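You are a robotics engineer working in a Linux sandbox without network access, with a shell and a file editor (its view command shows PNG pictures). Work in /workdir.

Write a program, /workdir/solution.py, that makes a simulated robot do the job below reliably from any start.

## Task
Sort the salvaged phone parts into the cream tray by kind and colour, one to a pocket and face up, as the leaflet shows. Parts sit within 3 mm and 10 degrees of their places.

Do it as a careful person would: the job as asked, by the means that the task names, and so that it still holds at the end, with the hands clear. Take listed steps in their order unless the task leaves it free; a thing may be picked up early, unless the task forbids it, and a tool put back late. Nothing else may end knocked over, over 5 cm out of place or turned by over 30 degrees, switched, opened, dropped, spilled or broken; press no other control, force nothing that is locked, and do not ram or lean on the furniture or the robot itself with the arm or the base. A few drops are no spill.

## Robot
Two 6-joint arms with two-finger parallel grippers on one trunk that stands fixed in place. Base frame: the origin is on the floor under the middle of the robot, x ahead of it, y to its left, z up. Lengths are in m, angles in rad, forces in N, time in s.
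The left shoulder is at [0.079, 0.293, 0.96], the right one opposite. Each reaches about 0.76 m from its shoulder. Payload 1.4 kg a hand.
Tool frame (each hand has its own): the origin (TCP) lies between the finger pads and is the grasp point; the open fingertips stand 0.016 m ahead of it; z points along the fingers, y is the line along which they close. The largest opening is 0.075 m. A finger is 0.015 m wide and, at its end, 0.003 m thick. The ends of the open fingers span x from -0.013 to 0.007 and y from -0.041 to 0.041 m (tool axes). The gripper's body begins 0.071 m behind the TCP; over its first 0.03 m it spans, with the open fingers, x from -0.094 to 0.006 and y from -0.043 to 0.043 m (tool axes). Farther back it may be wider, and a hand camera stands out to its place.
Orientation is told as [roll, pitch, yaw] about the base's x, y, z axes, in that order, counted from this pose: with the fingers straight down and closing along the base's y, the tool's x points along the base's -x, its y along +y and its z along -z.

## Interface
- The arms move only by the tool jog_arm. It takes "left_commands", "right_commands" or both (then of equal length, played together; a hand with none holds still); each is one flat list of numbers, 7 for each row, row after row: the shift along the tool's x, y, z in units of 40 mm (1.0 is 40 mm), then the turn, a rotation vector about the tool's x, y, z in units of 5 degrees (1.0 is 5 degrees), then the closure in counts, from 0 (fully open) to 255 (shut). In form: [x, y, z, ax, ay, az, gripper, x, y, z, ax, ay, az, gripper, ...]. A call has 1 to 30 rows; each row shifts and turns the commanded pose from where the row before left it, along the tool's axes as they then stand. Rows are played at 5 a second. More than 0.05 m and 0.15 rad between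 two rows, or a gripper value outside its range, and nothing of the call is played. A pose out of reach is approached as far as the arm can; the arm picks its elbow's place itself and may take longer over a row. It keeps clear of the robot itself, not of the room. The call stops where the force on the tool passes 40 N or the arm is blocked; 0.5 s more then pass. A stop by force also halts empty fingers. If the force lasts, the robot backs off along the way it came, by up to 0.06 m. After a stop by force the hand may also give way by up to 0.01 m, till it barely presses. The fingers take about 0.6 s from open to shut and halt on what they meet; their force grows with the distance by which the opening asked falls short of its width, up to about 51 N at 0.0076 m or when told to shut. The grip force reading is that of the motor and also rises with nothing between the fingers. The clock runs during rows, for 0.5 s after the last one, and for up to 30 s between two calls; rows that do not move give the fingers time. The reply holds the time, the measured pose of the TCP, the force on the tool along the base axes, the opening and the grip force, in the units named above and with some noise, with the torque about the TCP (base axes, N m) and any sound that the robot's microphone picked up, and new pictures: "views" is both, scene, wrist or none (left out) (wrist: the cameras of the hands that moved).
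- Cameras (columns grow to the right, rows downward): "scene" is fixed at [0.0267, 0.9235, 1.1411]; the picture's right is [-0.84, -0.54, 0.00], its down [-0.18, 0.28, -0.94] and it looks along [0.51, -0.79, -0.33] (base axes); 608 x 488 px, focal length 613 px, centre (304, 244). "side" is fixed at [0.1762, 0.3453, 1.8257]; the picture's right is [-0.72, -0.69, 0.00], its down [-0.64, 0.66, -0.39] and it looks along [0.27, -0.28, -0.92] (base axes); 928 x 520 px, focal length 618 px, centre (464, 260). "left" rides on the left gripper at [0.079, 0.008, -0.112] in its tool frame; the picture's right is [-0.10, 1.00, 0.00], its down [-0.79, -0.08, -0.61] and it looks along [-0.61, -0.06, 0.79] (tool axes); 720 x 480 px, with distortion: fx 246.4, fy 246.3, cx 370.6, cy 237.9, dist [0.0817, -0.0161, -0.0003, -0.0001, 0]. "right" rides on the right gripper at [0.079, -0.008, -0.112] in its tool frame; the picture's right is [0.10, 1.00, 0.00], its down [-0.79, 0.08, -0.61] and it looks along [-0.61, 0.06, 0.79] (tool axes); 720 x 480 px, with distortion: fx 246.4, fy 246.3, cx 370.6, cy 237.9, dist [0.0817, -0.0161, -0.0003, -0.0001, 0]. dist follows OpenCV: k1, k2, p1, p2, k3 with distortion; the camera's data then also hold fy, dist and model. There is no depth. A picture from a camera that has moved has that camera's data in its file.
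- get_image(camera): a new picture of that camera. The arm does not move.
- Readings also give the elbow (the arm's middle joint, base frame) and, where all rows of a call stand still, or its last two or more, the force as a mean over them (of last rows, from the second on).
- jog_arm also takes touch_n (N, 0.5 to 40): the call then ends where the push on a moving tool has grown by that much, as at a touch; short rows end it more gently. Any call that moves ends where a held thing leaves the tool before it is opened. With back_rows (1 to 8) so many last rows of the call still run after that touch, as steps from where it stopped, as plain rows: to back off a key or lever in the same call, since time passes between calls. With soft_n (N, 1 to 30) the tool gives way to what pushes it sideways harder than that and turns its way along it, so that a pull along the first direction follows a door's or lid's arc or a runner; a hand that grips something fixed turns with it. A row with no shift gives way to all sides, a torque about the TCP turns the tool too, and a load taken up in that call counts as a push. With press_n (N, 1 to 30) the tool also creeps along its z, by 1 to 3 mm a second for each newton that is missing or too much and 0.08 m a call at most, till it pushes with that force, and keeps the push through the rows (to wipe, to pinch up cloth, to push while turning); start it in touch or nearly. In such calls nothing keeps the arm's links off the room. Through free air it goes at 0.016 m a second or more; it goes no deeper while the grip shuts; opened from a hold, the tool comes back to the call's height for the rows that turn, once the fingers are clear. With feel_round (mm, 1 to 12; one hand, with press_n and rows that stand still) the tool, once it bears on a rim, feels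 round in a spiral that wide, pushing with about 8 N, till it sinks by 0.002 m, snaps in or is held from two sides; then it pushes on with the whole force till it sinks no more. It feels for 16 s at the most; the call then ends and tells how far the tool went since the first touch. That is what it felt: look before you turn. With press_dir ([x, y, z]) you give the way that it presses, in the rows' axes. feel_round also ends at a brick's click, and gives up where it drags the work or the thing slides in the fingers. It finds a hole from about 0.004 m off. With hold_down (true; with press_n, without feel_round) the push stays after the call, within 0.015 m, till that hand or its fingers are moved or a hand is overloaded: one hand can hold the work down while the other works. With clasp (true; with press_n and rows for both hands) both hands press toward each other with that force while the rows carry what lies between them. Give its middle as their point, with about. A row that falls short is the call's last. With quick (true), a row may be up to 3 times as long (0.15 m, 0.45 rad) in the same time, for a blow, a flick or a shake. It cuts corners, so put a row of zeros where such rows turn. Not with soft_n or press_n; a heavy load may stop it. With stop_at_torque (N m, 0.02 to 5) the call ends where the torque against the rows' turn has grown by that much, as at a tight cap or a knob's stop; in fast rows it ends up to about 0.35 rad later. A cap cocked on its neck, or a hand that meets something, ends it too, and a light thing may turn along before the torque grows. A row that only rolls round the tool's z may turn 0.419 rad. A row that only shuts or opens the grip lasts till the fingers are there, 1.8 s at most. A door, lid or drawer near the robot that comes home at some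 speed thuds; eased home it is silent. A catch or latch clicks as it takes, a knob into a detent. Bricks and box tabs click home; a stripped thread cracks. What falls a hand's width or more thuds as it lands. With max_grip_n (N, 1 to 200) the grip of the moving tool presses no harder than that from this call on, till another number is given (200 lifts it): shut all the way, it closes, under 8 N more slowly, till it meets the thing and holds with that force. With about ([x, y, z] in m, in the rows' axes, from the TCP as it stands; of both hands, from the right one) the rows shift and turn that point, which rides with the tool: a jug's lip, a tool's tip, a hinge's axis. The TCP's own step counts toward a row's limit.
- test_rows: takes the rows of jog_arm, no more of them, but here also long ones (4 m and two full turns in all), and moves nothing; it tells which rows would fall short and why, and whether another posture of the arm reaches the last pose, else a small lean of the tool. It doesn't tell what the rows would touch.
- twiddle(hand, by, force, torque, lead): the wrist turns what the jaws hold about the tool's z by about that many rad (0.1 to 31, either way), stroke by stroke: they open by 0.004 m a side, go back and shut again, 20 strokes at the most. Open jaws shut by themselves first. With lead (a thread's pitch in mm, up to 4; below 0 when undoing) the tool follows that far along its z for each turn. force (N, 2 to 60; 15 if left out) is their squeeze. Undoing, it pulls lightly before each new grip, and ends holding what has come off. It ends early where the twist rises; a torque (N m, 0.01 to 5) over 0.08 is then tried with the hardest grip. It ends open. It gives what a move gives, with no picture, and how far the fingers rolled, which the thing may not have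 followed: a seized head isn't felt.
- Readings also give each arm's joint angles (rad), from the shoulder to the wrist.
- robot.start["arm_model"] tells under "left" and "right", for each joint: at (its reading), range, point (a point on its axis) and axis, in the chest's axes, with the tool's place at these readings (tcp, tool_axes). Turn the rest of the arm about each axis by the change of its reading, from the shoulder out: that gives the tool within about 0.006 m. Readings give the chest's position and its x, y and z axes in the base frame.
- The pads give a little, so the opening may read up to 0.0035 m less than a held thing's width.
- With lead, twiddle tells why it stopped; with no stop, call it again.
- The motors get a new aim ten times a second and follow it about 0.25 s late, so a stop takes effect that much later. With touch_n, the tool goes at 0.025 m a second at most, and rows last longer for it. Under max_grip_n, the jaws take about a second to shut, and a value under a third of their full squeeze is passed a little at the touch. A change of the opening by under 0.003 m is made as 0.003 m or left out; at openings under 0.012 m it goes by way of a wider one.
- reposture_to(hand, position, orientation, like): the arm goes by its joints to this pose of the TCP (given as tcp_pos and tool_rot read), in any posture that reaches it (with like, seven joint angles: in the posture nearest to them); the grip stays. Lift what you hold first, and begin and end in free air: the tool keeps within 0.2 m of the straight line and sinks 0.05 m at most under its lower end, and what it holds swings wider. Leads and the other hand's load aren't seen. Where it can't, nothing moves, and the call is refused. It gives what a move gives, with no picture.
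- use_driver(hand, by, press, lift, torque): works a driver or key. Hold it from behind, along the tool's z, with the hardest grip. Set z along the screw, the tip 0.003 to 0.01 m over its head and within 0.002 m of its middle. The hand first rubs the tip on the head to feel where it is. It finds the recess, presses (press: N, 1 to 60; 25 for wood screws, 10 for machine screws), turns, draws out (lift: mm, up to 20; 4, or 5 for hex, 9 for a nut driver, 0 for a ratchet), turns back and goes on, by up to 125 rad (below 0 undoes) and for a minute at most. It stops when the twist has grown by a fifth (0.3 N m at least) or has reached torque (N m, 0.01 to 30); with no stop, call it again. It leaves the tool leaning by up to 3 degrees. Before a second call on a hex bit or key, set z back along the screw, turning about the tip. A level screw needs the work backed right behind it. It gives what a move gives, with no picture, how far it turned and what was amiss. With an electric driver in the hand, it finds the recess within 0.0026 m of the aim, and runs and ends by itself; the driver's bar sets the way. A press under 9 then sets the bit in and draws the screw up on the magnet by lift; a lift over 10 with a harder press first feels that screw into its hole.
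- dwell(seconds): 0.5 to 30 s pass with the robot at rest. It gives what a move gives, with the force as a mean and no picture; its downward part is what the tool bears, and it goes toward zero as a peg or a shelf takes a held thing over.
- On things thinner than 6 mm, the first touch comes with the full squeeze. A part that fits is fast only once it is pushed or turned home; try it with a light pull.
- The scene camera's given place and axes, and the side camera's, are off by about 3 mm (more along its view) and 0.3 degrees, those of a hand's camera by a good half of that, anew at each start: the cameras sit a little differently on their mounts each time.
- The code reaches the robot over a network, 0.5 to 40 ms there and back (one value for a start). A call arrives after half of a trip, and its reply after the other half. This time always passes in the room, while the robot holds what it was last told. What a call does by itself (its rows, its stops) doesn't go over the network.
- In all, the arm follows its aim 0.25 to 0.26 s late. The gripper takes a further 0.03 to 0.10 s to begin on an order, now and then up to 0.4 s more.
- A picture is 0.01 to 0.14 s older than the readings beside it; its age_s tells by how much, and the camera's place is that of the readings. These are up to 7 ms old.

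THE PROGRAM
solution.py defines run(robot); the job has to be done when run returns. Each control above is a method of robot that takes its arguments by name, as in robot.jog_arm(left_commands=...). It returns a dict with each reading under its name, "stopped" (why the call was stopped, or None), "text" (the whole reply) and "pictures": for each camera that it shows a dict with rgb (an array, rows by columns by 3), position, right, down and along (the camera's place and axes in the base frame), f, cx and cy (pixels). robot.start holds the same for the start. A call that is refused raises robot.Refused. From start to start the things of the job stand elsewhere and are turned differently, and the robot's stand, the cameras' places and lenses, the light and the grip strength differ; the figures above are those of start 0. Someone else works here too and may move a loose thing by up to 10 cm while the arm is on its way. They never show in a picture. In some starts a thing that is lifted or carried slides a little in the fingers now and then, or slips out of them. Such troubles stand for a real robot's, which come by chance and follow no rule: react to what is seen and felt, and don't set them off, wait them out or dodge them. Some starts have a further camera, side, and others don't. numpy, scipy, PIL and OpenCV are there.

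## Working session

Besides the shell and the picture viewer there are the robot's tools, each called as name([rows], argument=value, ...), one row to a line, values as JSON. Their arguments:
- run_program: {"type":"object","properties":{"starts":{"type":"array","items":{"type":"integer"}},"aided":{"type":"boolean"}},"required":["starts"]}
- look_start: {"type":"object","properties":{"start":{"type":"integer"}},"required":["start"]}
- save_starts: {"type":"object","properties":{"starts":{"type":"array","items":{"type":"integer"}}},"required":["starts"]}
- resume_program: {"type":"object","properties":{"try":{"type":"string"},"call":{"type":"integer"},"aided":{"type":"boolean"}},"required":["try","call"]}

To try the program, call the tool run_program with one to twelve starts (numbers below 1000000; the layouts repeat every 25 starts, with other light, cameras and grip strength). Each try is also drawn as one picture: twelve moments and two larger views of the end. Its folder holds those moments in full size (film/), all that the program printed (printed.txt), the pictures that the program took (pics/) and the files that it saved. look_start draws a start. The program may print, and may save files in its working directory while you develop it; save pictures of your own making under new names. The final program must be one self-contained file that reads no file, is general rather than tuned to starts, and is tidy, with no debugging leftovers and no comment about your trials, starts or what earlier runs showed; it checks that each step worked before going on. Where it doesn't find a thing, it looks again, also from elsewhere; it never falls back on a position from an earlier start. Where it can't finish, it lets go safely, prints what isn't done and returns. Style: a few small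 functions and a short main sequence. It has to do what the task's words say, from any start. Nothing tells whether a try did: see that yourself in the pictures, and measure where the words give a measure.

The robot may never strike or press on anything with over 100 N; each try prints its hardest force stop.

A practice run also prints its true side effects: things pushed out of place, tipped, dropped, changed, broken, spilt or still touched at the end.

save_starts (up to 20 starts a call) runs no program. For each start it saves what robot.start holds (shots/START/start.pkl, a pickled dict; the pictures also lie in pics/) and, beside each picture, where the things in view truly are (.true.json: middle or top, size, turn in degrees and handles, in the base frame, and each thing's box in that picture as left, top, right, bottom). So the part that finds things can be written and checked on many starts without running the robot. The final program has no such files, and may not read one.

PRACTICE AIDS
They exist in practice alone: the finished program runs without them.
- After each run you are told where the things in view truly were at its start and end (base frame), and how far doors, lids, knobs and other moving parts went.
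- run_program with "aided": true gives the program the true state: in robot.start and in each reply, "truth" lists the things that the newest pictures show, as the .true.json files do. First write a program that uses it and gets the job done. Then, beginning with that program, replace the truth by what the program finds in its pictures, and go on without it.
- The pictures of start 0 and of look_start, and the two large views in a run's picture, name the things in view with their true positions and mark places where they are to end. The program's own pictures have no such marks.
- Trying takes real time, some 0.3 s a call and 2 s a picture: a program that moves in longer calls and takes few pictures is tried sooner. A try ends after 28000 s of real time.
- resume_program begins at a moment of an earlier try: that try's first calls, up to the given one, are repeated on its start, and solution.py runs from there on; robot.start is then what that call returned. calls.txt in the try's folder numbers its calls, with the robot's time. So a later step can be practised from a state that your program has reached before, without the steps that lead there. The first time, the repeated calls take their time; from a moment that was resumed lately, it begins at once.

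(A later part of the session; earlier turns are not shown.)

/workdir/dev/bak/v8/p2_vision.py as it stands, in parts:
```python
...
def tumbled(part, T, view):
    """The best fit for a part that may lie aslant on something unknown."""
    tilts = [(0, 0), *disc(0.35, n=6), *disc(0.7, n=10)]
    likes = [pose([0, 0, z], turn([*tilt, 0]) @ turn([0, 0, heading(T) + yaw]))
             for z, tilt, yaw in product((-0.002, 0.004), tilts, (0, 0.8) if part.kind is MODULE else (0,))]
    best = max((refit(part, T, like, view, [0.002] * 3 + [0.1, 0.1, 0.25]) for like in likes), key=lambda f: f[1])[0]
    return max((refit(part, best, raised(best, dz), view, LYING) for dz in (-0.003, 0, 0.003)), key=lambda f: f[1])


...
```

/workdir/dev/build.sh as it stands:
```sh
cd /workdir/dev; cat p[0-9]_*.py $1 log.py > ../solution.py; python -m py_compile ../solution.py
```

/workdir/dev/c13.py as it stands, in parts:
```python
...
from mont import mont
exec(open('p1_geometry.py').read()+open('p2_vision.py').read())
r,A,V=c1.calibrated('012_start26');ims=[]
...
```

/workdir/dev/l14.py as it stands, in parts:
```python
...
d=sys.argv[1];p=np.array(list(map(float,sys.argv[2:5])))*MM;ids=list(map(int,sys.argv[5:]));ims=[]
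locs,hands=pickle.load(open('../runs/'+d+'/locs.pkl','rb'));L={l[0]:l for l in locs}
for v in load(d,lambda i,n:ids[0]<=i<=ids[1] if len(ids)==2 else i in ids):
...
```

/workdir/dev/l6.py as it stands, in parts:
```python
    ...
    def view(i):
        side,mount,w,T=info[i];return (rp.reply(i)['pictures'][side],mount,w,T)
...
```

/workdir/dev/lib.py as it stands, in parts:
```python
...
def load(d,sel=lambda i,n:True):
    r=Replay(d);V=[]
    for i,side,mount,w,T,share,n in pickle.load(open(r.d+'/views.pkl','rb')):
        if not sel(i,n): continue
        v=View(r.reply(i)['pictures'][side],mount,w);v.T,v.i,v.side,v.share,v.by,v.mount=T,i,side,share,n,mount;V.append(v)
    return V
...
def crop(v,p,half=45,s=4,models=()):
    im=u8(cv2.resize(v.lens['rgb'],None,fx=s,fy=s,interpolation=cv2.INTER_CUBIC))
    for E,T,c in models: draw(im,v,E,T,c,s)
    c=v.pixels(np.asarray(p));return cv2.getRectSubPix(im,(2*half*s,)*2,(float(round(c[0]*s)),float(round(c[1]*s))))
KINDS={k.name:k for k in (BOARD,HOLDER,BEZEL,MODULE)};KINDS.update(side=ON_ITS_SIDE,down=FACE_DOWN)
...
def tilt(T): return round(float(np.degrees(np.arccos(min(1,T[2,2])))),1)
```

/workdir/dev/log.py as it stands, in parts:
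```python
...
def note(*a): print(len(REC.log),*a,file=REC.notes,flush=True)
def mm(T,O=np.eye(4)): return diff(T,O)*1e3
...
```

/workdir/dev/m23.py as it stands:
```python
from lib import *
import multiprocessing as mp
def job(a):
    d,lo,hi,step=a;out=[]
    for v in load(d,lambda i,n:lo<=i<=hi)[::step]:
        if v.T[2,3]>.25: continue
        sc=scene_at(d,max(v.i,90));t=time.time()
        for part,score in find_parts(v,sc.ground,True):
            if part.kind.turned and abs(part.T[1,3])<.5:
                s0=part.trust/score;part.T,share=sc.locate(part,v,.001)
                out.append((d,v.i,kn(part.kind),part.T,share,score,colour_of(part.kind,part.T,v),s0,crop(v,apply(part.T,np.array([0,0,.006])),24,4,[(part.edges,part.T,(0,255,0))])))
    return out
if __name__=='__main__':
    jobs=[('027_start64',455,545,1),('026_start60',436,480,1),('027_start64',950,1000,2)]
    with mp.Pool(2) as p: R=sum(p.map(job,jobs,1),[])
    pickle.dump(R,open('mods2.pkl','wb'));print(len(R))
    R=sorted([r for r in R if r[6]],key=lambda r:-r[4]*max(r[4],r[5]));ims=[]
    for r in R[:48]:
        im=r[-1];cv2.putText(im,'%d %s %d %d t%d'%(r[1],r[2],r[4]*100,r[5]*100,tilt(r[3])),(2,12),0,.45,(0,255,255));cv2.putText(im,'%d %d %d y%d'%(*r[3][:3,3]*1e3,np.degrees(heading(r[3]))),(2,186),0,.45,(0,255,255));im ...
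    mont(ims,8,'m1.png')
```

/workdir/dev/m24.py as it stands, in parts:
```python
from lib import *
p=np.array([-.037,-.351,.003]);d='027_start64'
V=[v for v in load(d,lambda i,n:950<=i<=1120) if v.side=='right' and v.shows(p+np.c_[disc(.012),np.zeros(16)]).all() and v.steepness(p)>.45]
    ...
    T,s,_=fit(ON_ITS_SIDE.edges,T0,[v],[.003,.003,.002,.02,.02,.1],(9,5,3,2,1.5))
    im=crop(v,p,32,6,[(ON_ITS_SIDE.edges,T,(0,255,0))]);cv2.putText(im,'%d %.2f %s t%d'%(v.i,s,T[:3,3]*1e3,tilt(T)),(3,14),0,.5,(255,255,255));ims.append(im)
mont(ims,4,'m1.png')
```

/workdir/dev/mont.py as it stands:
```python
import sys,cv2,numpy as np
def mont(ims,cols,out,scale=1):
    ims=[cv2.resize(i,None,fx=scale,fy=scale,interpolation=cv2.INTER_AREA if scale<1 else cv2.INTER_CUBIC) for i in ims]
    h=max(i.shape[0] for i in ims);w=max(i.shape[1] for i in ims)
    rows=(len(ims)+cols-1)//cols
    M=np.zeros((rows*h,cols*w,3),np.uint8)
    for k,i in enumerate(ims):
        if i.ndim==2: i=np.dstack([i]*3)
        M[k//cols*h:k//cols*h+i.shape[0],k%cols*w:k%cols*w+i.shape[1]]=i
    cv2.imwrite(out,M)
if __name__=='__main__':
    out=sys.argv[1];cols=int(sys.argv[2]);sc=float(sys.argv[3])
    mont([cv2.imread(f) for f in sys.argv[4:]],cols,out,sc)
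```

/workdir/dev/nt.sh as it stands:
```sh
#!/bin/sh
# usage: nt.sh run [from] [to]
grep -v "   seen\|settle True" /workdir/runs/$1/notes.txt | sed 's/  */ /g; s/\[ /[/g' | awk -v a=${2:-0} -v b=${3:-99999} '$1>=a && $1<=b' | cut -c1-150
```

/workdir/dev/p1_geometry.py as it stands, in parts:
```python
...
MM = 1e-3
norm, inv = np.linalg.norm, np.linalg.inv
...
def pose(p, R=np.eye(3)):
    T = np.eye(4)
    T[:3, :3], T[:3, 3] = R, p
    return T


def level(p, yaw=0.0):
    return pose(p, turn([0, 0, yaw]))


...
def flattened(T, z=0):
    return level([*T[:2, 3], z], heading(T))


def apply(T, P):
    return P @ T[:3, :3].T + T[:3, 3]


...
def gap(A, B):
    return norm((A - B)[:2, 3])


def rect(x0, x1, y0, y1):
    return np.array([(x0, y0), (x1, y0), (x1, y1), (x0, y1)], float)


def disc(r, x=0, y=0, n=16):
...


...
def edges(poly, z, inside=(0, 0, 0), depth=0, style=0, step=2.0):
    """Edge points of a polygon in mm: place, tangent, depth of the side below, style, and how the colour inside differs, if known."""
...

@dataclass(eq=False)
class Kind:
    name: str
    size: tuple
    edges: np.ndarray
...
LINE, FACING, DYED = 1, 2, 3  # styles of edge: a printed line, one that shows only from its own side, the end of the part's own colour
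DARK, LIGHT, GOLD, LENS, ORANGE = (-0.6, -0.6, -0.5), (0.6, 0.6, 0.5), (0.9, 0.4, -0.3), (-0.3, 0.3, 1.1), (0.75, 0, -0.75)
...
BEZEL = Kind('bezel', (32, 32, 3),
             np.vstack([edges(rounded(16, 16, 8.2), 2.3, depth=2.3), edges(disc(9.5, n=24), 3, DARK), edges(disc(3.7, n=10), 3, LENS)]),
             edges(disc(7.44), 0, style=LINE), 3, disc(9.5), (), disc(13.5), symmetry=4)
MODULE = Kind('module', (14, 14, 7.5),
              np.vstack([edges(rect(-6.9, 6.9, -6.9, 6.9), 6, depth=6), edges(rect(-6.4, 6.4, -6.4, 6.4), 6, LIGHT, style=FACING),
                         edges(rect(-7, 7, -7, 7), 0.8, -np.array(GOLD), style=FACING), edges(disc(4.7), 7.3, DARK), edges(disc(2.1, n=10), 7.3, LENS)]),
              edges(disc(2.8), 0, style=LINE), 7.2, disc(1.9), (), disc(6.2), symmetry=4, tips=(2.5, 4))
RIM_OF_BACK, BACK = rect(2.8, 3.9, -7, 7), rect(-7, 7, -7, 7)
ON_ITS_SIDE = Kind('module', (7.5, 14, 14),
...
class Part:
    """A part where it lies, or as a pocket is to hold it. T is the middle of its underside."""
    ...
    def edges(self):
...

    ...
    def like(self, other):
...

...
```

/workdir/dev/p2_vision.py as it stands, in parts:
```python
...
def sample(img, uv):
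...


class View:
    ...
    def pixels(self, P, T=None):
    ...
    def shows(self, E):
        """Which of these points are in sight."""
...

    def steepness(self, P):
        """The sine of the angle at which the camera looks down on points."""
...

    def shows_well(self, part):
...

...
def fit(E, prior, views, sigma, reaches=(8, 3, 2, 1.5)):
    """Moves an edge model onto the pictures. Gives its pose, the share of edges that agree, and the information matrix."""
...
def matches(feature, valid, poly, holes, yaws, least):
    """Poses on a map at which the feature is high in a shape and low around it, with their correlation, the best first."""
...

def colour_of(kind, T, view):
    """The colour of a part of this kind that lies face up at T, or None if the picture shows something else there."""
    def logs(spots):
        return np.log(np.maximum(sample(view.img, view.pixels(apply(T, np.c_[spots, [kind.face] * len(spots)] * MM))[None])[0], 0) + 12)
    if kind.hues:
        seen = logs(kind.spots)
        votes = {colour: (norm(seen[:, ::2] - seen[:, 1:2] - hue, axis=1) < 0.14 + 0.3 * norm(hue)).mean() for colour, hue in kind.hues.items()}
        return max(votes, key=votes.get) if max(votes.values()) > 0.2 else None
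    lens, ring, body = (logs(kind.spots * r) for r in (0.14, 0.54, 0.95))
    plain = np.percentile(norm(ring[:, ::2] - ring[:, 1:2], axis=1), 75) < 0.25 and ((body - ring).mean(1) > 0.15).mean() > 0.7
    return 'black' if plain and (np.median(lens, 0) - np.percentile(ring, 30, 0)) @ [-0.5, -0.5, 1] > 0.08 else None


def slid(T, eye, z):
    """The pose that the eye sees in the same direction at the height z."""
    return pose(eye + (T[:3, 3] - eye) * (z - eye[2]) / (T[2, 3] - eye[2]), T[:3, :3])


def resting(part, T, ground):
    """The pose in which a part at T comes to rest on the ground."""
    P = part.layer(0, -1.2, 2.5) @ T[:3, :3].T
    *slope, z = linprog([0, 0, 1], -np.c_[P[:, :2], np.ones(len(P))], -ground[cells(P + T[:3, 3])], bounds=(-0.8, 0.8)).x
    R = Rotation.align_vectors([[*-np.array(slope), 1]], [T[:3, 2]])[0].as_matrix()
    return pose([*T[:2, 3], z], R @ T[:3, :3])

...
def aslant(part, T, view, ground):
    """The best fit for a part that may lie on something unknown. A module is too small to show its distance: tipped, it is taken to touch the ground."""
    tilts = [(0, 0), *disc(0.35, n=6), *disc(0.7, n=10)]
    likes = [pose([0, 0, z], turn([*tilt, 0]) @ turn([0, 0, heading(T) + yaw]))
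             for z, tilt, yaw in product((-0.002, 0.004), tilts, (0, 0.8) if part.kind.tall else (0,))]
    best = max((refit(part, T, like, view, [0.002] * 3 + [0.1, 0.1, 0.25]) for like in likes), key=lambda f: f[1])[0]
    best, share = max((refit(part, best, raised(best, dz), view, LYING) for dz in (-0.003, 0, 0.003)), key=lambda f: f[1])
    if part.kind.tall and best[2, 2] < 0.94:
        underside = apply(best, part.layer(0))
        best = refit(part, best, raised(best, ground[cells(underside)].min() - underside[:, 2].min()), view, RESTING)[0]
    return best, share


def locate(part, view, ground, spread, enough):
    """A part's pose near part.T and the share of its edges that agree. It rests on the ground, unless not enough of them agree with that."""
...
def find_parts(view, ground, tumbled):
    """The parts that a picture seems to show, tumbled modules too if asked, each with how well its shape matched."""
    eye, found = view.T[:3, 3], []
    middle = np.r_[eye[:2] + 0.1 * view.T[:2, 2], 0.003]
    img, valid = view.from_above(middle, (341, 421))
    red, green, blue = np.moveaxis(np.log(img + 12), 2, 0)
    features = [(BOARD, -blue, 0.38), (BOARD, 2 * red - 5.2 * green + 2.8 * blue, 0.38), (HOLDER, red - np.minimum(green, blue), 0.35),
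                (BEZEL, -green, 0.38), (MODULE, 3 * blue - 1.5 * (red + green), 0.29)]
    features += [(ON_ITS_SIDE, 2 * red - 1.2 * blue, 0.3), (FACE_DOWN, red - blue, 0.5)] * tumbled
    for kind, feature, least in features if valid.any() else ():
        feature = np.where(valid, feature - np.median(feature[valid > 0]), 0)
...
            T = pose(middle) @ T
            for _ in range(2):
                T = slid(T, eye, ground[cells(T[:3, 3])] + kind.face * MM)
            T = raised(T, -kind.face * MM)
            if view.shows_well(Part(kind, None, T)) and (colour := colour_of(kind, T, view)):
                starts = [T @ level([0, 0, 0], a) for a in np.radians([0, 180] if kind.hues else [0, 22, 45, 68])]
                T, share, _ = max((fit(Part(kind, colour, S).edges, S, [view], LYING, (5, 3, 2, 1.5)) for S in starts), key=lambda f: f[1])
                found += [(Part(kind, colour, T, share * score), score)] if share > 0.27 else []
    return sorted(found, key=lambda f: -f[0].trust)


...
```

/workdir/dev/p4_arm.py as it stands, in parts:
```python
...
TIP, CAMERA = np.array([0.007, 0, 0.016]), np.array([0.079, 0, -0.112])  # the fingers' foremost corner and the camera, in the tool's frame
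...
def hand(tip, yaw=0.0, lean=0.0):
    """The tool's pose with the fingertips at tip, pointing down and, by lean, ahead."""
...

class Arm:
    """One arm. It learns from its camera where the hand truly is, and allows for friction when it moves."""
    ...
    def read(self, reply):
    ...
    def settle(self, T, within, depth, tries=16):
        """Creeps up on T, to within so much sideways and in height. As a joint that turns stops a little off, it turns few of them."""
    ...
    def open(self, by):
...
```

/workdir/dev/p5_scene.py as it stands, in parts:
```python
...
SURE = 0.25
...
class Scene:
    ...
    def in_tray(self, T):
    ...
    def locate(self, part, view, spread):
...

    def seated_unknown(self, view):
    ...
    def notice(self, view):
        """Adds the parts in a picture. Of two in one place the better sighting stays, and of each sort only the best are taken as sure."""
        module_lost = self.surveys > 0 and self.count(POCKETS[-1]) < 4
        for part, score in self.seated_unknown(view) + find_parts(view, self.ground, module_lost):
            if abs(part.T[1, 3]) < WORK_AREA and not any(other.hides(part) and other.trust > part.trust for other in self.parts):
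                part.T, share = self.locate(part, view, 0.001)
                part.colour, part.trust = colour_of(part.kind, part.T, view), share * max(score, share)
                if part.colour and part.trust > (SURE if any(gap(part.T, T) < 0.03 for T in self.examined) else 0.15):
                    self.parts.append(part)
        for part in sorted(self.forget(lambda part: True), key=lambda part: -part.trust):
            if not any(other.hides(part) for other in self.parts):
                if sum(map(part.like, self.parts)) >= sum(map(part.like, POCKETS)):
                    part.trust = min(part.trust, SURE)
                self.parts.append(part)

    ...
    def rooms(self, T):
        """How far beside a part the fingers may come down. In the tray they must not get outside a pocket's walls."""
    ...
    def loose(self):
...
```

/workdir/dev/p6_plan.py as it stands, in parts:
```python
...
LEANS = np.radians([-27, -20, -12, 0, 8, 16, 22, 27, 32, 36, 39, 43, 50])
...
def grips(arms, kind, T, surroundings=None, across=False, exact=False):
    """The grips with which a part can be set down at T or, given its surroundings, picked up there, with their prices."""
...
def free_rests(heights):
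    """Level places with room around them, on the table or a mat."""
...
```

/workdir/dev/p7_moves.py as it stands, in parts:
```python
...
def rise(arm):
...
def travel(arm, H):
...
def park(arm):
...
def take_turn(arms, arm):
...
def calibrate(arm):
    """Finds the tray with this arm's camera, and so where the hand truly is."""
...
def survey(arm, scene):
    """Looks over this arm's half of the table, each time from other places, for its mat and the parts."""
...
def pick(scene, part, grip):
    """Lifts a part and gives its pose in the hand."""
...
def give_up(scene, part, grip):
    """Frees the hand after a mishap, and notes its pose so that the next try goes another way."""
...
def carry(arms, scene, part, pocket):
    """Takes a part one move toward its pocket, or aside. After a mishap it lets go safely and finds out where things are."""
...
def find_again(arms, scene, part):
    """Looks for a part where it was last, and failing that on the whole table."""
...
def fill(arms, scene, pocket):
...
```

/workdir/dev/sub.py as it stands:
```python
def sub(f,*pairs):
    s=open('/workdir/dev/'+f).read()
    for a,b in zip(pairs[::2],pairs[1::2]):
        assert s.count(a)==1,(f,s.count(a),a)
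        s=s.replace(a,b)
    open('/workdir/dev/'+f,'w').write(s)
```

View /workdir/dev/m1.png

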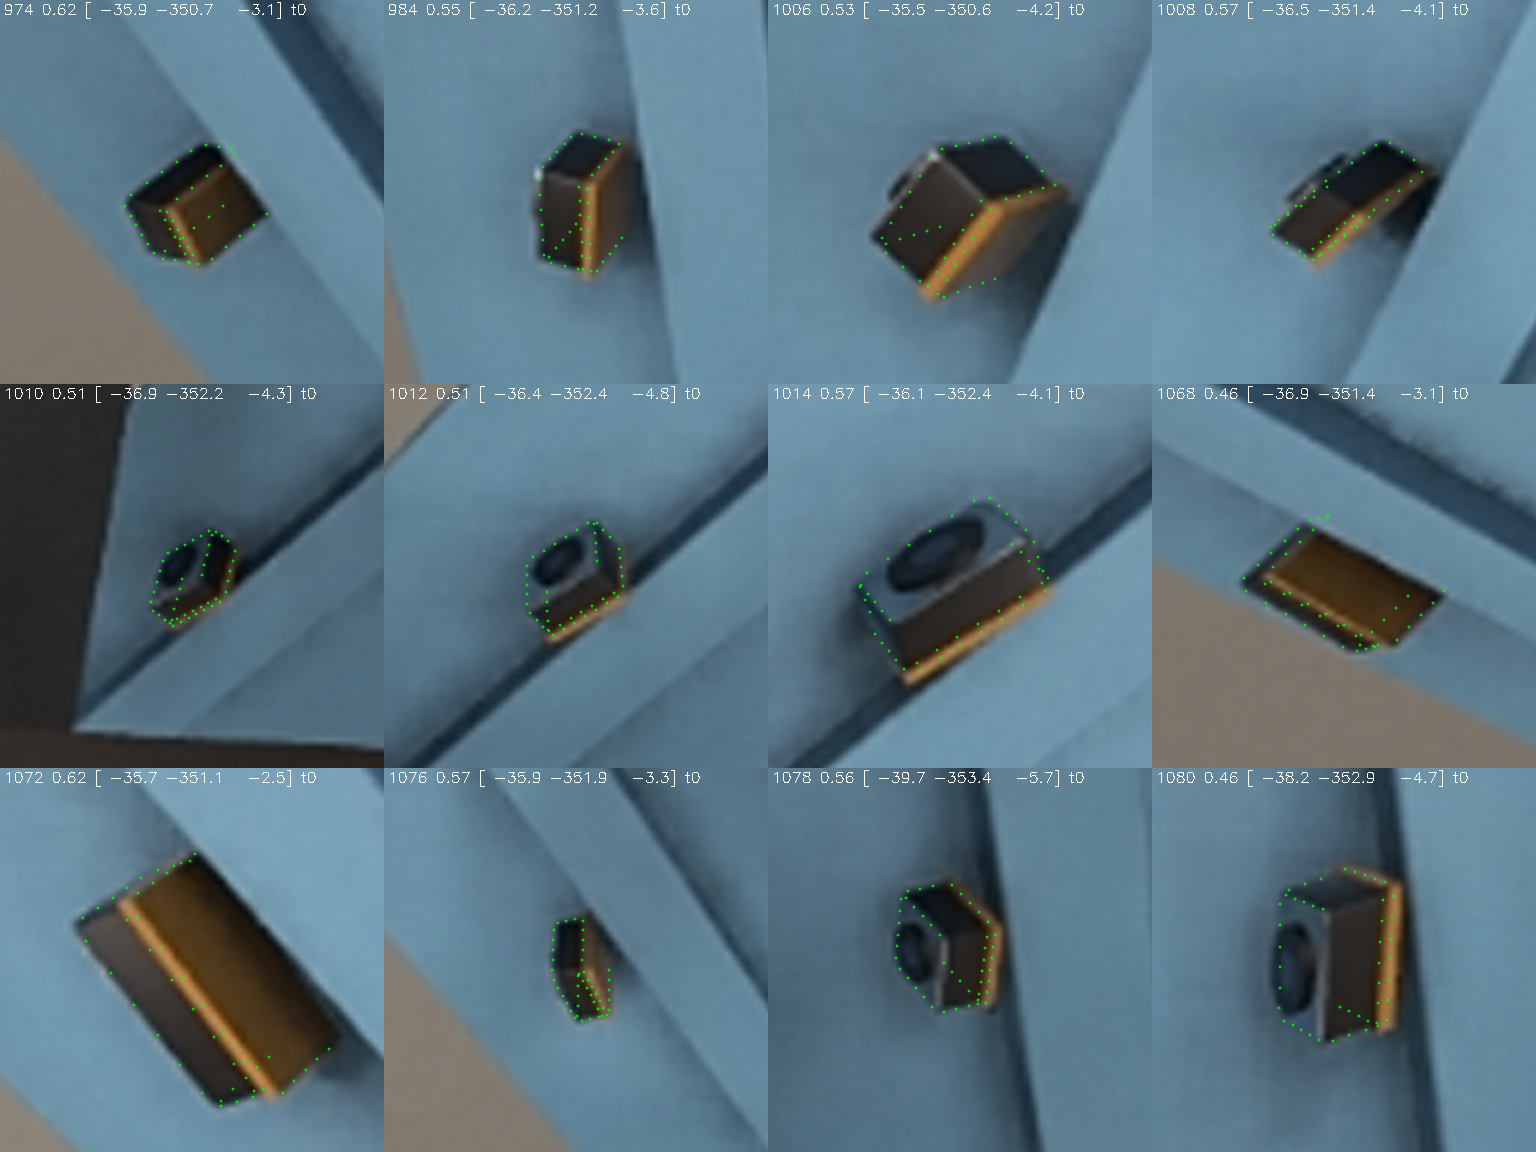

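```bash
cd /workdir/dev; cat > m25.py <<'EOF'
from lib import *
p=np.array([-.037,-.351,.003]);d='027_start64'
V=[v for v in load(d,lambda i,n:950<=i<=1120) if v.side=='right' and v.shows(p+np.c_[disc(.012),np.zeros(16)]).all() and v.steepness(p)>.45][:14]
def model(h=6.5,f=-2.2,b=2.8,e=3.8,P=7,top=14):
    return np.vstack([edges(rect(f,e-.5,-h,h),7+h,depth=2*h,step=[1.5,2]),edges(rect(b,e,-P,P),top,ORANGE,step=1.5),
       np.array([[x*MM,s*y*MM,z*MM,0,0,1,0,0,0,0,0] for x,y in((f,h),(e,P)) for s in(1,-1) for z in (2.5,5.5,8.5,11.5)])])
def ev(**k):
    E=model(**k);return [fit(E,level([-.037,-.351,-.004],np.radians(76)),[v],[.003,.003,.002,.02,.02,.1],(9,5,3,2,1.5)) for v in V]
k=dict(h=6.5,f=-2.2,b=3.4,e=4.6,P=7,top=14)
sc=lambda k:np.mean([f[1] for f in ev(**k)])
best=sc(k)
for it in range(3):
  for n in k:
    for dd in(-.3,.3,-.15,.15):
        s=sc({**k,n:k[n]+dd})
        if s>best+.003: best,k=s,{**k,n:round(k[n]+dd,2)}
  print(best,k)
ims=[]
for v,(T,s,_) in zip(V[:8],ev(**k)):
    im=crop(v,p,32,6,[(model(**k),T,(0,255,0))]);cv2.putText(im,'%d %.2f %s t%d'%(v.i,s,T[:3,3]*1e3,tilt(T)),(3,14),0,.5,(255,255,255));ims.append(im)
mont(ims,4,'m1.png',.75)
EOF
rm m1.png; python m25.py
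```

```text
0.6117347251207192 {'h': 6.5, 'f': -1.9, 'b': 3.1, 'e': 5.05, 'P': 6.7, 'top': 14}
0.6229313507783469 {'h': 6.5, 'f': -1.9, 'b': 3.1, 'e': 5.2, 'P': 6.85, 'top': 13.7}
0.6229313507783469 {'h': 6.5, 'f': -1.9, 'b': 3.1, 'e': 5.2, 'P': 6.85, 'top': 13.7}
```

View /workdir/dev/m1.png

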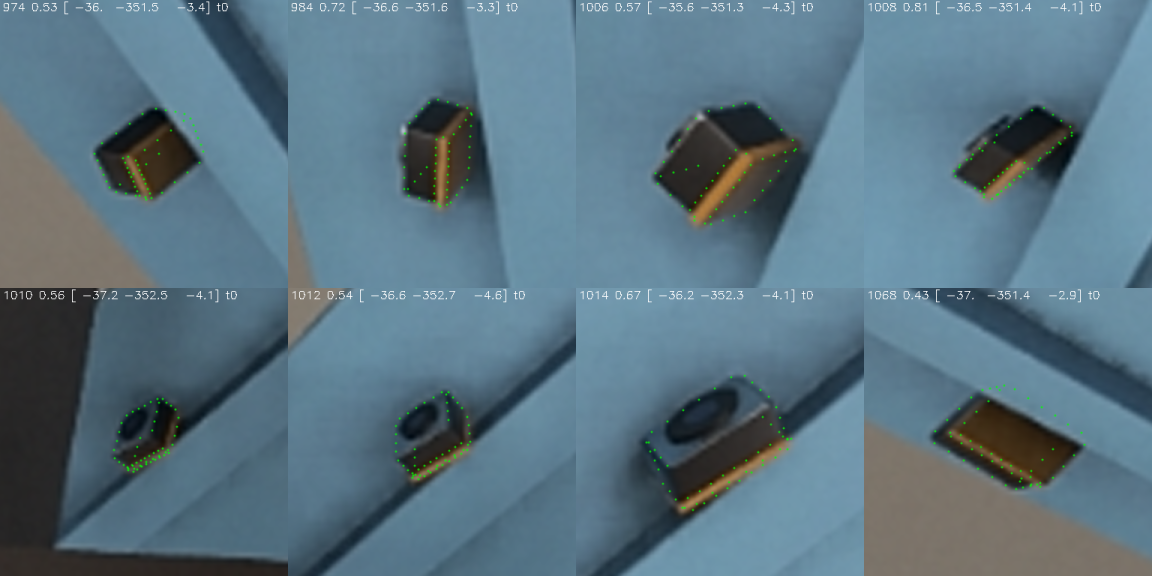

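```bash
cd /workdir/dev; cat > e.py <<'EOF'
from sub import sub
s=open('p1_geometry.py').read();a=s.index('RIM_OF_BACK, BACK =');b=s.index('\n\n@dataclass(eq=False)\nclass Part')
open('p1_geometry.py','w').write(s[:a]+'''BODY, STRIPE, BACK = rect(-2.6, 3.6, -6.5, 6.5), rect(2.5, 4.4, -6.9, 6.9), rect(-7, 7, -7, 7)
ON_ITS_SIDE = Kind('module', (7.5, 14, 14),
                   np.vstack([edges(BODY, 13.5, depth=13, step=[1.5, 2]), edges(STRIPE, 13.8, ORANGE, step=1.5),
                              [[*corner * MM, z * MM, 0, 0, 1, 0, 0, 0, 0, 0] for corner in BODY for z in (2.5, 5.5, 8.5, 11.5)]]),
                   None, 13.7, rect(3, 4, -7, 7), (), disc(5) * [0, 1], grip_at=(-2, 0), tips=(2, 6), turned=MODULE)
FACE_DOWN = Kind('module', (14, 14, 7.5), np.vstack([edges(BACK, 7.5, ORANGE), edges(BACK * 0.95, 7, DARK, 5.5, FACING)]),
                 None, 7.5, BACK, (), disc(5), symmetry=4, tips=(2, 3.5), turned=ON_ITS_SIDE)
'''+s[b:])
s=open('p2_vision.py').read();a=s.index('def colour_of');b=s.index('def slid')
open('p2_vision.py','w').write(s[:a]+'''def colour_of(kind, T, view):
    """The colour of a part of this kind at T, or None if the picture shows something else there. Bezels and modules count as black."""
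    def logs(spots):
        return np.log(np.maximum(sample(view.img, view.pixels(apply(T, np.c_[spots, [kind.face] * len(spots)] * MM))[None])[0], 0) + 12)

    def off(seen, hue):
        return norm(seen[:, ::2] - seen[:, 1:2] - hue, axis=1)

    seen = logs(kind.spots)
    if kind.hues:
        votes = {colour: (off(seen, hue) < 0.14 + 0.3 * norm(hue)).mean() for colour, hue in kind.hues.items()}
        return max(votes, key=votes.get) if max(votes.values()) > 0.2 else None
    if kind is FACE_DOWN:
        right = (np.median(seen, 0) @ [[1, 0], [-1, 1], [0, -1]] > [0.33, 0.7]).all()
    elif kind is ON_ITS_SIDE:
        right = off(seen, 0).mean() < 0.25 and (np.median(logs(kind.spots + [3.4, 0]) - seen, 0) @ [[1, 1], [0, 0], [0, -1]] > 0.35).all()
    else:
        lens, ring, body = (logs(kind.spots * r) for r in (0.14, 0.54, 0.95))
        plain = np.percentile(off(ring, 0), 75) < 0.25 and ((body - ring).mean(1) > 0.15).mean() > 0.7
        right = plain and (np.median(lens, 0) - np.percentile(ring, 30, 0)) @ [-0.5, -0.5, 1] > 0.08
    return 'black' if right else None


'''+s[b:])
sub('p2_vision.py',
'''        for T, score in matches(feature, valid, kind.tinted, kind.holes, np.radians(np.arange(0, 360 / kind.symmetry, 12)) if kind.hues else [0], least)[:30]:
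''','''        round_shape = kind in (BEZEL, MODULE)
        yaws = np.radians([0] if round_shape else np.arange(0, 360 / kind.symmetry, 12))
        for T, score in matches(feature, valid, kind.tinted, kind.holes, yaws, least)[:30]:
''',
'np.radians([0, 180] if kind.hues else [0, 22, 45, 68])','np.radians([0, 22, 45, 68] if round_shape else [0, 180])')
sub('p5_scene.py',"                if part.colour and part.trust >","                if part.colour and view.shows_well(part) and part.trust >")
EOF
python e.py; sed -i "s/colour_of(part.kind,part.T,v),s0/v.shows_well(part) and colour_of(part.kind,part.T,v),s0/; s/('027_start64',950,1000,2)/('027_start64',950,1120,1)/; s/R\[:48\]/R[:56]/" m23.py; rm m1.png;  time OMP_NUM_THREADS=1 python m23.py
```

```text
58
real	3m2.684s
user	4m18.392s
sys	0m5.845s
```

View /workdir/dev/m1.png

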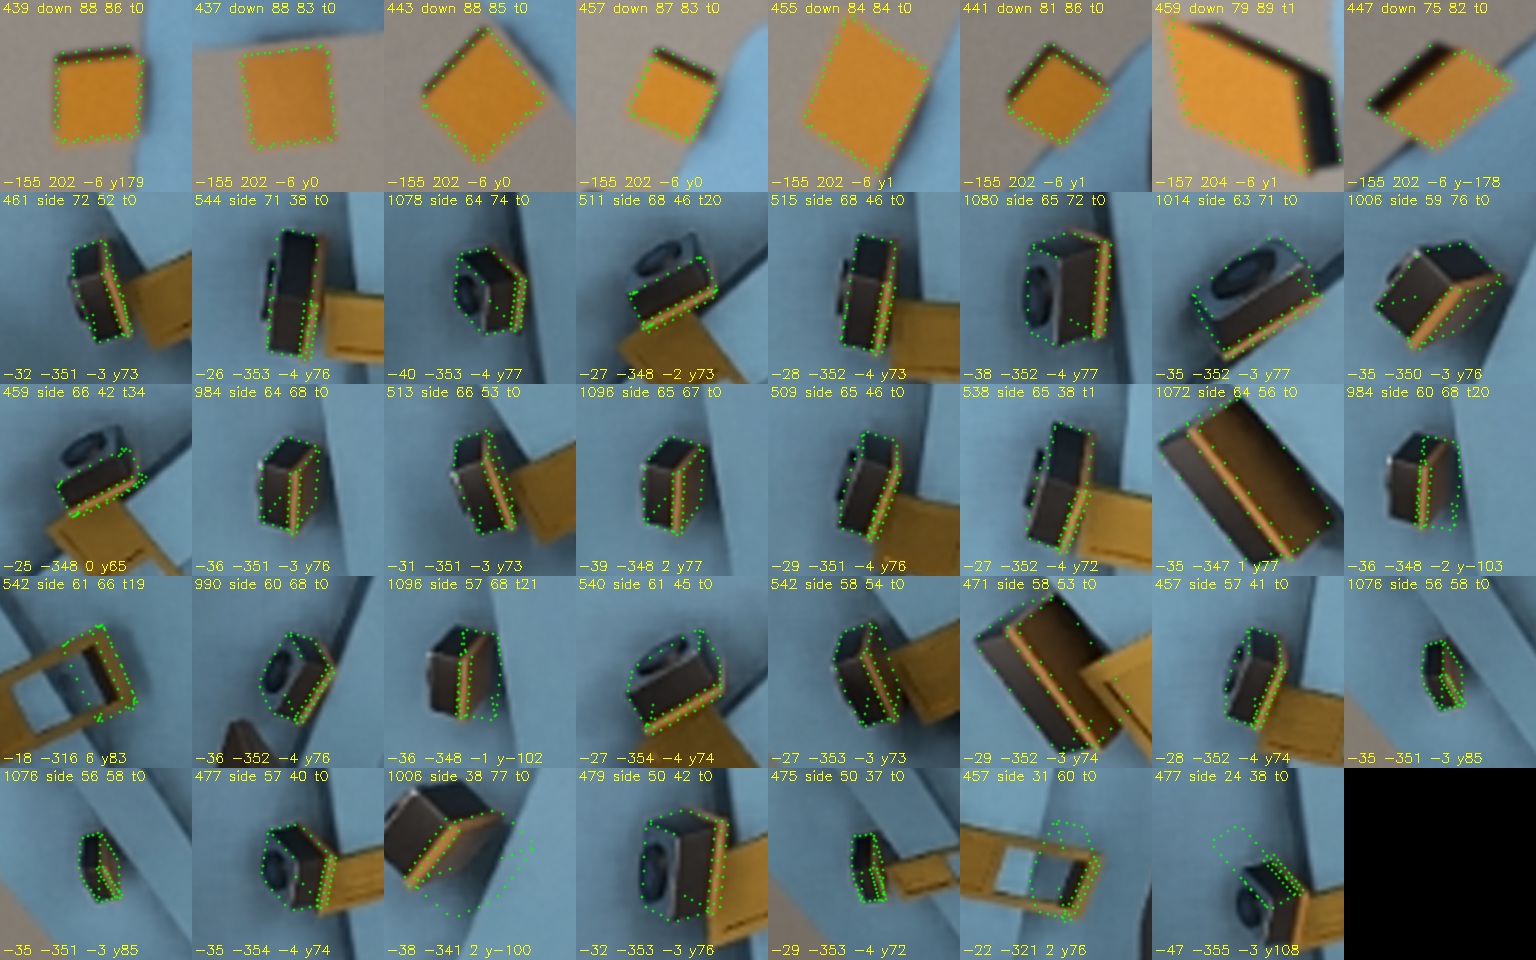

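```bash
cd /workdir/dev; cat > e.py <<'EOF'
from sub import sub
sub('p5_scene.py','''        return locate(part, view, self.ground, spread, 0.5 if self.in_tray(part.T) else 0.7 if part.kind.tall else 0.55)
''','''        enough = 0 if part.kind.turned else 0.5 if self.in_tray(part.T) else 0.7 if part.kind is MODULE else 0.55
        return locate(part, view, self.ground, spread, enough)
''')
sub('p2_vision.py','(0, 0.8) if part.kind.tall else','(0, 0.8) if part.kind is MODULE else','if part.kind.tall and best[2, 2] < 0.94','if part.kind is MODULE and best[2, 2] < 0.94')
EOF
python e.py; cat > flip.py <<'EOF'


def mess(arms, scene, part, height=0.006):
    heights = scene.heights(part)
    picks = grips(arms, part.kind, part.T, (heights, scene.rooms(part.T)))
    if not picks: return
    price, first = min(picks.values(), key=lambda p: p[0] + 8 * p[1].lean)
    note('MESS', part, mm(part.T), first.arm.side, np.degrees(first.lean), first.quarter)
    arm = first.arm; take_turn(arms, arm)
    try:
        pick(scene, part, first)
        H = min([hand([*rest[:2, 3], rest[2, 3] + height], yaw, LEANS[-1]) for rest in free_rests(heights)[:8] for yaw in np.radians(range(-90, 91, 30))], key=arm.strain)
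        travel(arm, H); arm.settle(H, .003, .002); part.T = flattened(arm.T @ pose(TIP)); arm.open(.007); rise(arm)
    except Failed: give_up(scene, part, first)
    find_again(arms, scene, part)


def run(robot):
    scene, arms = Scene(), [Arm(robot, side) for side in ('left', 'right')]
    for arm in arms:
        take_turn(arms, arm); calibrate(arm); survey(arm, scene)
    scene.surveys += 1
    tipped = min((p for p in scene.loose() if p.kind is MODULE and p.trust > SURE), key=lambda p: p.T[2, 2])
    carry(arms, scene, tipped, None)
    for k, pocket in enumerate(scene.pockets[-4:]):
        for _ in range(1 + k % 2):
            part = min((p for p in scene.loose() if p.like(pocket) and p.trust > SURE), key=lambda p: gap(p.T, pocket.T) - bool(p.kind.turned), default=None)
            if part: mess(arms, scene, part, .006 + .012 * (k > 1))
        for _ in range(3):
            part = next((p for p in scene.loose() if p.kind.turned and p.trust > SURE), None)
            if part: carry(arms, scene, part, pocket)
        fill(arms, scene, pocket)
    for arm in arms: park(arm)
EOF
sh build.sh flip.py
```

```text
(no output)
```

run_program(starts=[60,64])

```text
start 60: the program crashed; ended at 172 s after 79 calls; force stops 0; side effects: none; picture: runs/028_start60/film.png
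truly, at the start (base frame, m): charge port board middle [0.565, -0.362, 0.732], turned 75.0 degrees; charge port board middle [0.63, -0.367, 0.732], turned -110.0 degrees; charge port board middle [0.569, 0.361, 0.732], turned 101.0 degrees; charge port board middle [0.632, 0.361, 0.732], turned 101.0 degrees; charge port board middle [0.574, 0.269, 0.732], turned -84.0 degrees; charge port board middle [0.446, 0.36, 0.732], turned -96.0 degrees; dual sim holder middle [0.508, -0.267, 0.731], turned -95.0 degrees; dual sim holder middle [0.575, -0.271, 0.731], turned 87.0 degrees; dual sim holder middle [0.503, -0.36, 0.731], turned 84.0 degrees; dual sim holder middle [0.388, 0.362, 0.736], turned -115.0 degrees; dual sim holder middle [0.637, -0.274, 0.731], turned -104.0 degrees; dual sim holder middle [0.63, 0.269, 0.731], turned 75.0 degrees; camera bezel middle [0.39, -0.26, 0.731], turned -111.0 degrees; camera module middle [0.343, 0.089, 0.724], turned 174.0 degrees; camera bezel middle [0.38, -0.352, 0.731], turned -81.0 degrees; camera module middle [0.673, -0.376, 0.726], turned 111.0 degrees
truly, at the end (base frame, m): charge port board middle [0.565, -0.362, 0.732], turned 75.0 degrees; charge port board middle [0.63, -0.367, 0.732], turned -110.0 degrees; charge port board middle [0.569, 0.361, 0.732], turned 101.0 degrees; charge port board middle [0.632, 0.361, 0.732], turned 101.0 degrees; charge port board middle [0.574, 0.269, 0.732], turned -84.0 degrees; charge port board middle [0.446, 0.36, 0.732], turned -96.0 degrees; dual sim holder middle [0.508, -0.267, 0.731], turned -95.0 degrees; dual sim holder middle [0.575, -0.271, 0.731], turned 87.0 degrees; dual sim holder middle [0.503, -0.36, 0.731], turned 84.0 degrees; dual sim holder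 middle [0.387, 0.359, 0.731], turned -106.0 degrees; dual sim holder middle [0.637, -0.274, 0.731], turned -104.0 degrees; dual sim holder middle [0.63, 0.269, 0.731], turned 75.0 degrees; camera bezel middle [0.39, -0.26, 0.731], turned -111.0 degrees; camera module middle [0.343, 0.089, 0.724], turned 174.0 degrees; camera bezel middle [0.38, -0.352, 0.731], turned -81.0 degrees; camera module middle [0.673, -0.376, 0.726], turned 111.0 degrees
^^^^^^^^^^
  File "solution.py", line 1166, in place
    held = in_hand(part, grip, view, held)
  File "solution.py", line 1346, in <lambda>
    new=lambda *a,**k:f(old,*a,**k)
                      ~^^^^^^^^^^^^
  File "solution.py", line 1397, in _
    try: return old(part,g,v,guess)
                ~~~^^^^^^^^^^^^^^^^
  File "solution.py", line 1110, in in_hand
    need(share > 0.22, 'it is not seen in the hand')
    ~~~~^^^^^^^^^^^^^^^^^^^^^^^^^^^^^^^^^^^^^^^^^^^^
  File "solution.py", line 1346, in <lambda>
    new=lambda *a,**k:f(old,*a,**k)
                      ~^^^^^^^^^^^^
  File "solution.py", line 1415, in _
    old(c,t)
    ~~~^^^^^
  File "solution.py", line 1095, in need
    raise Failed(trouble)
<run_path>.Failed: it is not seen in the hand

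During handling of the above exception, another exception occurred:

Traceback (most recent call last):
  File "solution.py", line 1346, in <lambda>
    new=lambda *a,**k:f(old,*a,**k)
                      ~^^^^^^^^^^^^
  File "solution.py", line 1437, in _
    try: old(REC)
         ~~~^^^^^
  File "solution.py", line 1307, in run
    carry(arms, scene, tipped, None)
    ~~~~~^^^^^^^^^^^^^^^^^^^^^^^^^^^
  File "solution.py", line 1232, in carry
    find_again(arms, scene, part)
    ~~~~~~~~~~^^^^^^^^^^^^^^^^^^^
  File "solution.py", line 1242, in find_again
    examine(arms, scene, part.T)
    ~~~~~~~^^^^^^^^^^^^^^^^^^^^^
  File "solution.py", line 1346, in <lambda>
    new=lambda *a,**k:f(old,*a,**k)
                      ~^^^^^^^^^^^^
  File "solution.py", line 1424, in _
    note('EXAMINE',mm(T)[:3]);old(arms,scene,T)
                              ~~~^^^^^^^^^^^^^^
  File "solution.py", line 1047, in examine
    scene.notice(view)
    ~~~~~~~~~~~~^^^^^^
  File "solution.py", line 779, in notice
    for part, score in self.seated_unknown(view) + find_parts(view, self.ground, module_lost):
                                                   ~~~~~~~~~~^^^^^^^^^^^^^^^^^^^^^^^^^^^^^^^^
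  File "solution.py", line 435, in find_parts
    features += [(ON_ITS_SIDE, 2 * red - 1.2 * blue, 0.3), (FACE_DOWN, red - blue, 0.5)] * tumbled
                ~~~~~~~~~~~~~~~~~~~~~~~~~~~~~~~~~~~~~~~~~~~~~~~~~~~~~~~~~~~~~~~~~~~~~~~~~^~~~~~~~~
TypeError: can't multiply sequence by non-int of type 'numpy.bool'

start 64: the program crashed; ended at 161 s after 73 calls; force stops 0; side effects: none; picture: runs/028_start64/film.png
truly, at the start (base frame, m): charge port board middle [0.519, -0.326, 0.732], turned 77.0 degrees; charge port board middle [0.583, -0.329, 0.732], turned -108.0 degrees; charge port board middle [0.571, 0.369, 0.732], turned 102.0 degrees; charge port board middle [0.634, 0.371, 0.732], turned 103.0 degrees; charge port board middle [0.579, 0.278, 0.732], turned -82.0 degrees; charge port board middle [0.449, 0.365, 0.732], turned -94.0 degrees; dual sim holder middle [0.459, -0.232, 0.731], turned -93.0 degrees; dual sim holder middle [0.526, -0.234, 0.731], turned 89.0 degrees; dual sim holder middle [0.457, -0.329, 0.736], turned 85.0 degrees; dual sim holder middle [0.39, 0.363, 0.731], turned -109.0 degrees; dual sim holder middle [0.589, -0.236, 0.731], turned -102.0 degrees; dual sim holder middle [0.635, 0.279, 0.731], turned 77.0 degrees; camera bezel middle [0.341, -0.229, 0.731], turned -110.0 degrees; camera module middle [0.354, 0.321, 0.727], turned 96.0 degrees; camera bezel middle [0.333, -0.321, 0.731], turned -80.0 degrees; camera module middle [0.448, -0.342, 0.731], turned -13.0 degrees
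truly, at the end (base frame, m): charge port board middle [0.519, -0.326, 0.732], turned 77.0 degrees; charge port board middle [0.583, -0.329, 0.732], turned -108.0 degrees; charge port board middle [0.571, 0.369, 0.732], turned 102.0 degrees; charge port board middle [0.634, 0.371, 0.732], turned 103.0 degrees; charge port board middle [0.579, 0.278, 0.732], turned -82.0 degrees; charge port board middle [0.449, 0.365, 0.732], turned -94.0 degrees; dual sim holder middle [0.459, -0.232, 0.731], turned -93.0 degrees; dual sim holder middle [0.526, -0.234, 0.731], turned 89.0 degrees; dual sim holder middle [0.457, -0.326, 0.731], turned 86.0 degrees; dual sim holder middle [0.39, 0.363, 0.731], turned -109.0 degrees; dual sim holder middle [0.589, -0.236, 0.731], turned -102.0 degrees; dual sim holder middle [0.635, 0.279, 0.731], turned 77.0 degrees; camera bezel middle [0.341, -0.229, 0.731], turned -110.0 degrees; camera module middle [0.354, 0.321, 0.727], turned 96.0 degrees; camera bezel middle [0.333, -0.321, 0.731], turned -80.0 degrees; camera module middle [0.325, -0.138, 0.724], turned 135.0 degrees
Traceback (most recent call last):
  File "solution.py", line 1346, in <lambda>
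    new=lambda *a,**k:f(old,*a,**k)
                      ~^^^^^^^^^^^^
  File "solution.py", line 1437, in _
    try: old(REC)
         ~~~^^^^^
  File "solution.py", line 1307, in run
    carry(arms, scene, tipped, None)
    ~~~~~^^^^^^^^^^^^^^^^^^^^^^^^^^^
  File "solution.py", line 1234, in carry
    examine(arms, scene, origin)
    ~~~~~~~^^^^^^^^^^^^^^^^^^^^^
  File "solution.py", line 1346, in <lambda>
    new=lambda *a,**k:f(old,*a,**k)
                      ~^^^^^^^^^^^^
  File "solution.py", line 1424, in _
    note('EXAMINE',mm(T)[:3]);old(arms,scene,T)
                              ~~~^^^^^^^^^^^^^^
  File "solution.py", line 1047, in examine
    scene.notice(view)
    ~~~~~~~~~~~~^^^^^^
  File "solution.py", line 779, in notice
    for part, score in self.seated_unknown(view) + find_parts(view, self.ground, module_lost):
                                                   ~~~~~~~~~~^^^^^^^^^^^^^^^^^^^^^^^^^^^^^^^^
  File "solution.py", line 435, in find_parts
    features += [(ON_ITS_SIDE, 2 * red - 1.2 * blue, 0.3), (FACE_DOWN, red - blue, 0.5)] * tumbled
                ~~~~~~~~~~~~~~~~~~~~~~~~~~~~~~~~~~~~~~~~~~~~~~~~~~~~~~~~~~~~~~~~~~~~~~~~~^~~~~~~~~
TypeError: can't multiply sequence by non-int of type 'numpy.bool'
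```

```bash
cd /workdir/dev; cat > e.py <<'EOF'
from sub import sub
sub('p2_vision.py','''    features += [(ON_ITS_SIDE, 2 * red - 1.2 * blue, 0.3), (FACE_DOWN, red - blue, 0.5)] * tumbled
''','''    if tumbled:
        features += [(ON_ITS_SIDE, 2 * red - 1.2 * blue, 0.3), (FACE_DOWN, red - blue, 0.5)]
''')
EOF
python e.py; ./nt.sh 028_start60 50; ./nt.sh 028_start64 50; cat > l16.py <<'EOF'
from lib import *
# crops of located parts or of the hand: RUN ids...
d=sys.argv[1];ids=list(map(int,sys.argv[2:]));ims=[]
locs,hands=pickle.load(open('../runs/'+d+'/locs.pkl','rb'));L={l[0]:l for l in locs};Hd={l[0]:l for l in hands}
for v in load(d,lambda i,n:ids[0]<=i<=ids[1] if len(ids)==2 else i in ids):
    H=v.T@inv(v.mount)
    if v.i in L: l=L[v.i];im=crop(v,l[5][:3,3],48,4,[(Part(KINDS[l[1]],l[2],None).edges,l[5],(0,255,0))])
    elif v.i in Hd: l=Hd[v.i];im=crop(v,apply(H,np.array([0,0,.015])),48,4,[(Part(KINDS[l[1]],l[2],None).edges,H@l[3],(0,255,255))])
    else: im=crop(v,apply(H,np.array([0,0,.035])),96,2)
    cv2.putText(im,str(v.i),(3,14),0,.5,(255,255,255));ims.append(im)
os.path.exists('m1.png') and os.remove('m1.png')
mont(ims[:12],4,'m1.png')
EOF
python l16.py 028_start60 50 80
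```

```text
51 mats {'left': array([-23., 306., 0.]), 'right': array([-22.9, -323.7, -51.7])}
51 PLAN module [-133.6 368.5 0.8 -472.4 473.8 1082.2] 0.48 ('left', 16, 0, 3) to [-155. 165. 785.4] s 2.0
54 locate module black share 0.59 moved [5.1 2.6 1.3 -27.2] z 2.1 tilt 40.0 | loc None view 53
57 locate module black share 0.6 moved [0.7 1.3 -1. 49.5] z 1.1 tilt 36.9 | loc None view 56
65 shut 14.0 tip [-128.8 371.1 5.5]
68 obs 0.66 [2.6 -1.1 0.1]
68 FAILED it is not seen in the hand
68 in hand [-3.1 0.1 -2.1 1.4 0.5 -1.9] 0.17 wide [-3.9 -2.2 236. ] 0.27 view 67
69 shut 14.0 tip [-155.3 167.7 28.6]
73 EXAMINE [-160.1 132.3 -7. ]
79 END 120 s
51 mats {'left': array([30.6, 312.3, 32. ]), 'right': array([-20.4, -289.1, -23.9])}
51 PLAN module [-29.8 -351.6 0.5 351.3 -581.7 1203.2] 0.64 ('right', 8, 2, 0) to [-155. -150. 785.4] s 1.2
53 locate module black share 0.71 moved [-10.3 -1.1 0. 136.3] z 0.5 tilt 38.9 | loc None view 52
55 locate module black share 0.68 moved [0.2 -0.4 -0.5 -7.1] z 0.0 tilt 36.8 | loc None view 54
58 shut 13.2 tip [-39.7 -347.9 6.4]
61 obs 0.89 [-0.1 -3.9 -1.6]
61 in hand [0.9 -0.1 0.3 0.8 -51.6 -2.9] 0.5 wide [0.1 1. -142.2] 0.62 view 60
67 obs 0.94 [0.1 -0. -1. ]
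67 locate module black share 0.86 moved [1.6 2. 0.3 -12.8] z -6.7 tilt 0.4 | loc 0.94 [0.1 -0. -1. ] view 66
67 LIES module [0.6 1.5 0.3 -11.3 2.8 3133. ] False
67 EXAMINE [-29.8 -351.6 0.5]
71 refind False share 0.23 1.6 s view 70
73 END 118 s
```

View /workdir/dev/m1.png

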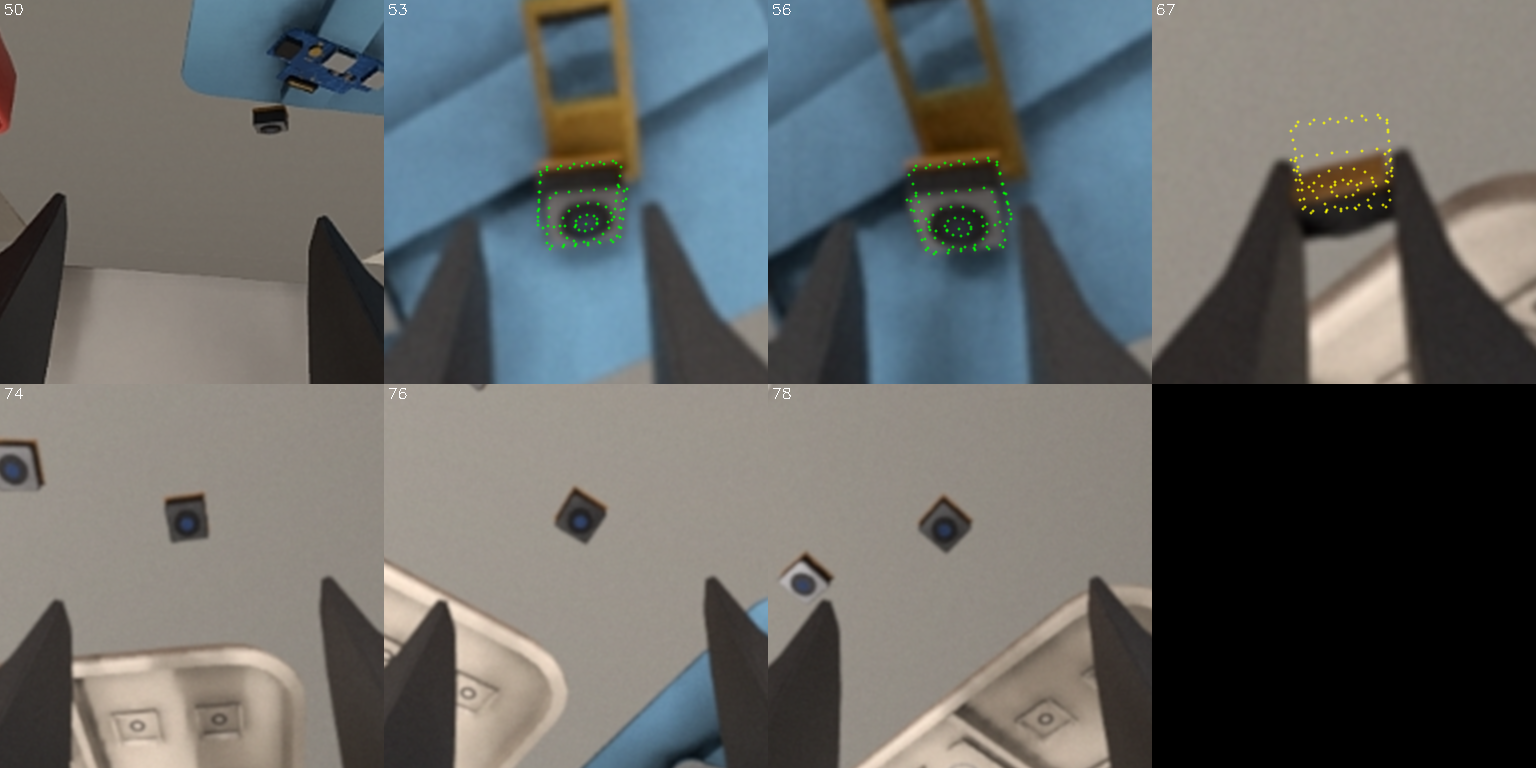

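```bash
cd /workdir/dev; sh build.sh flip.py
```

```text
(no output)
```

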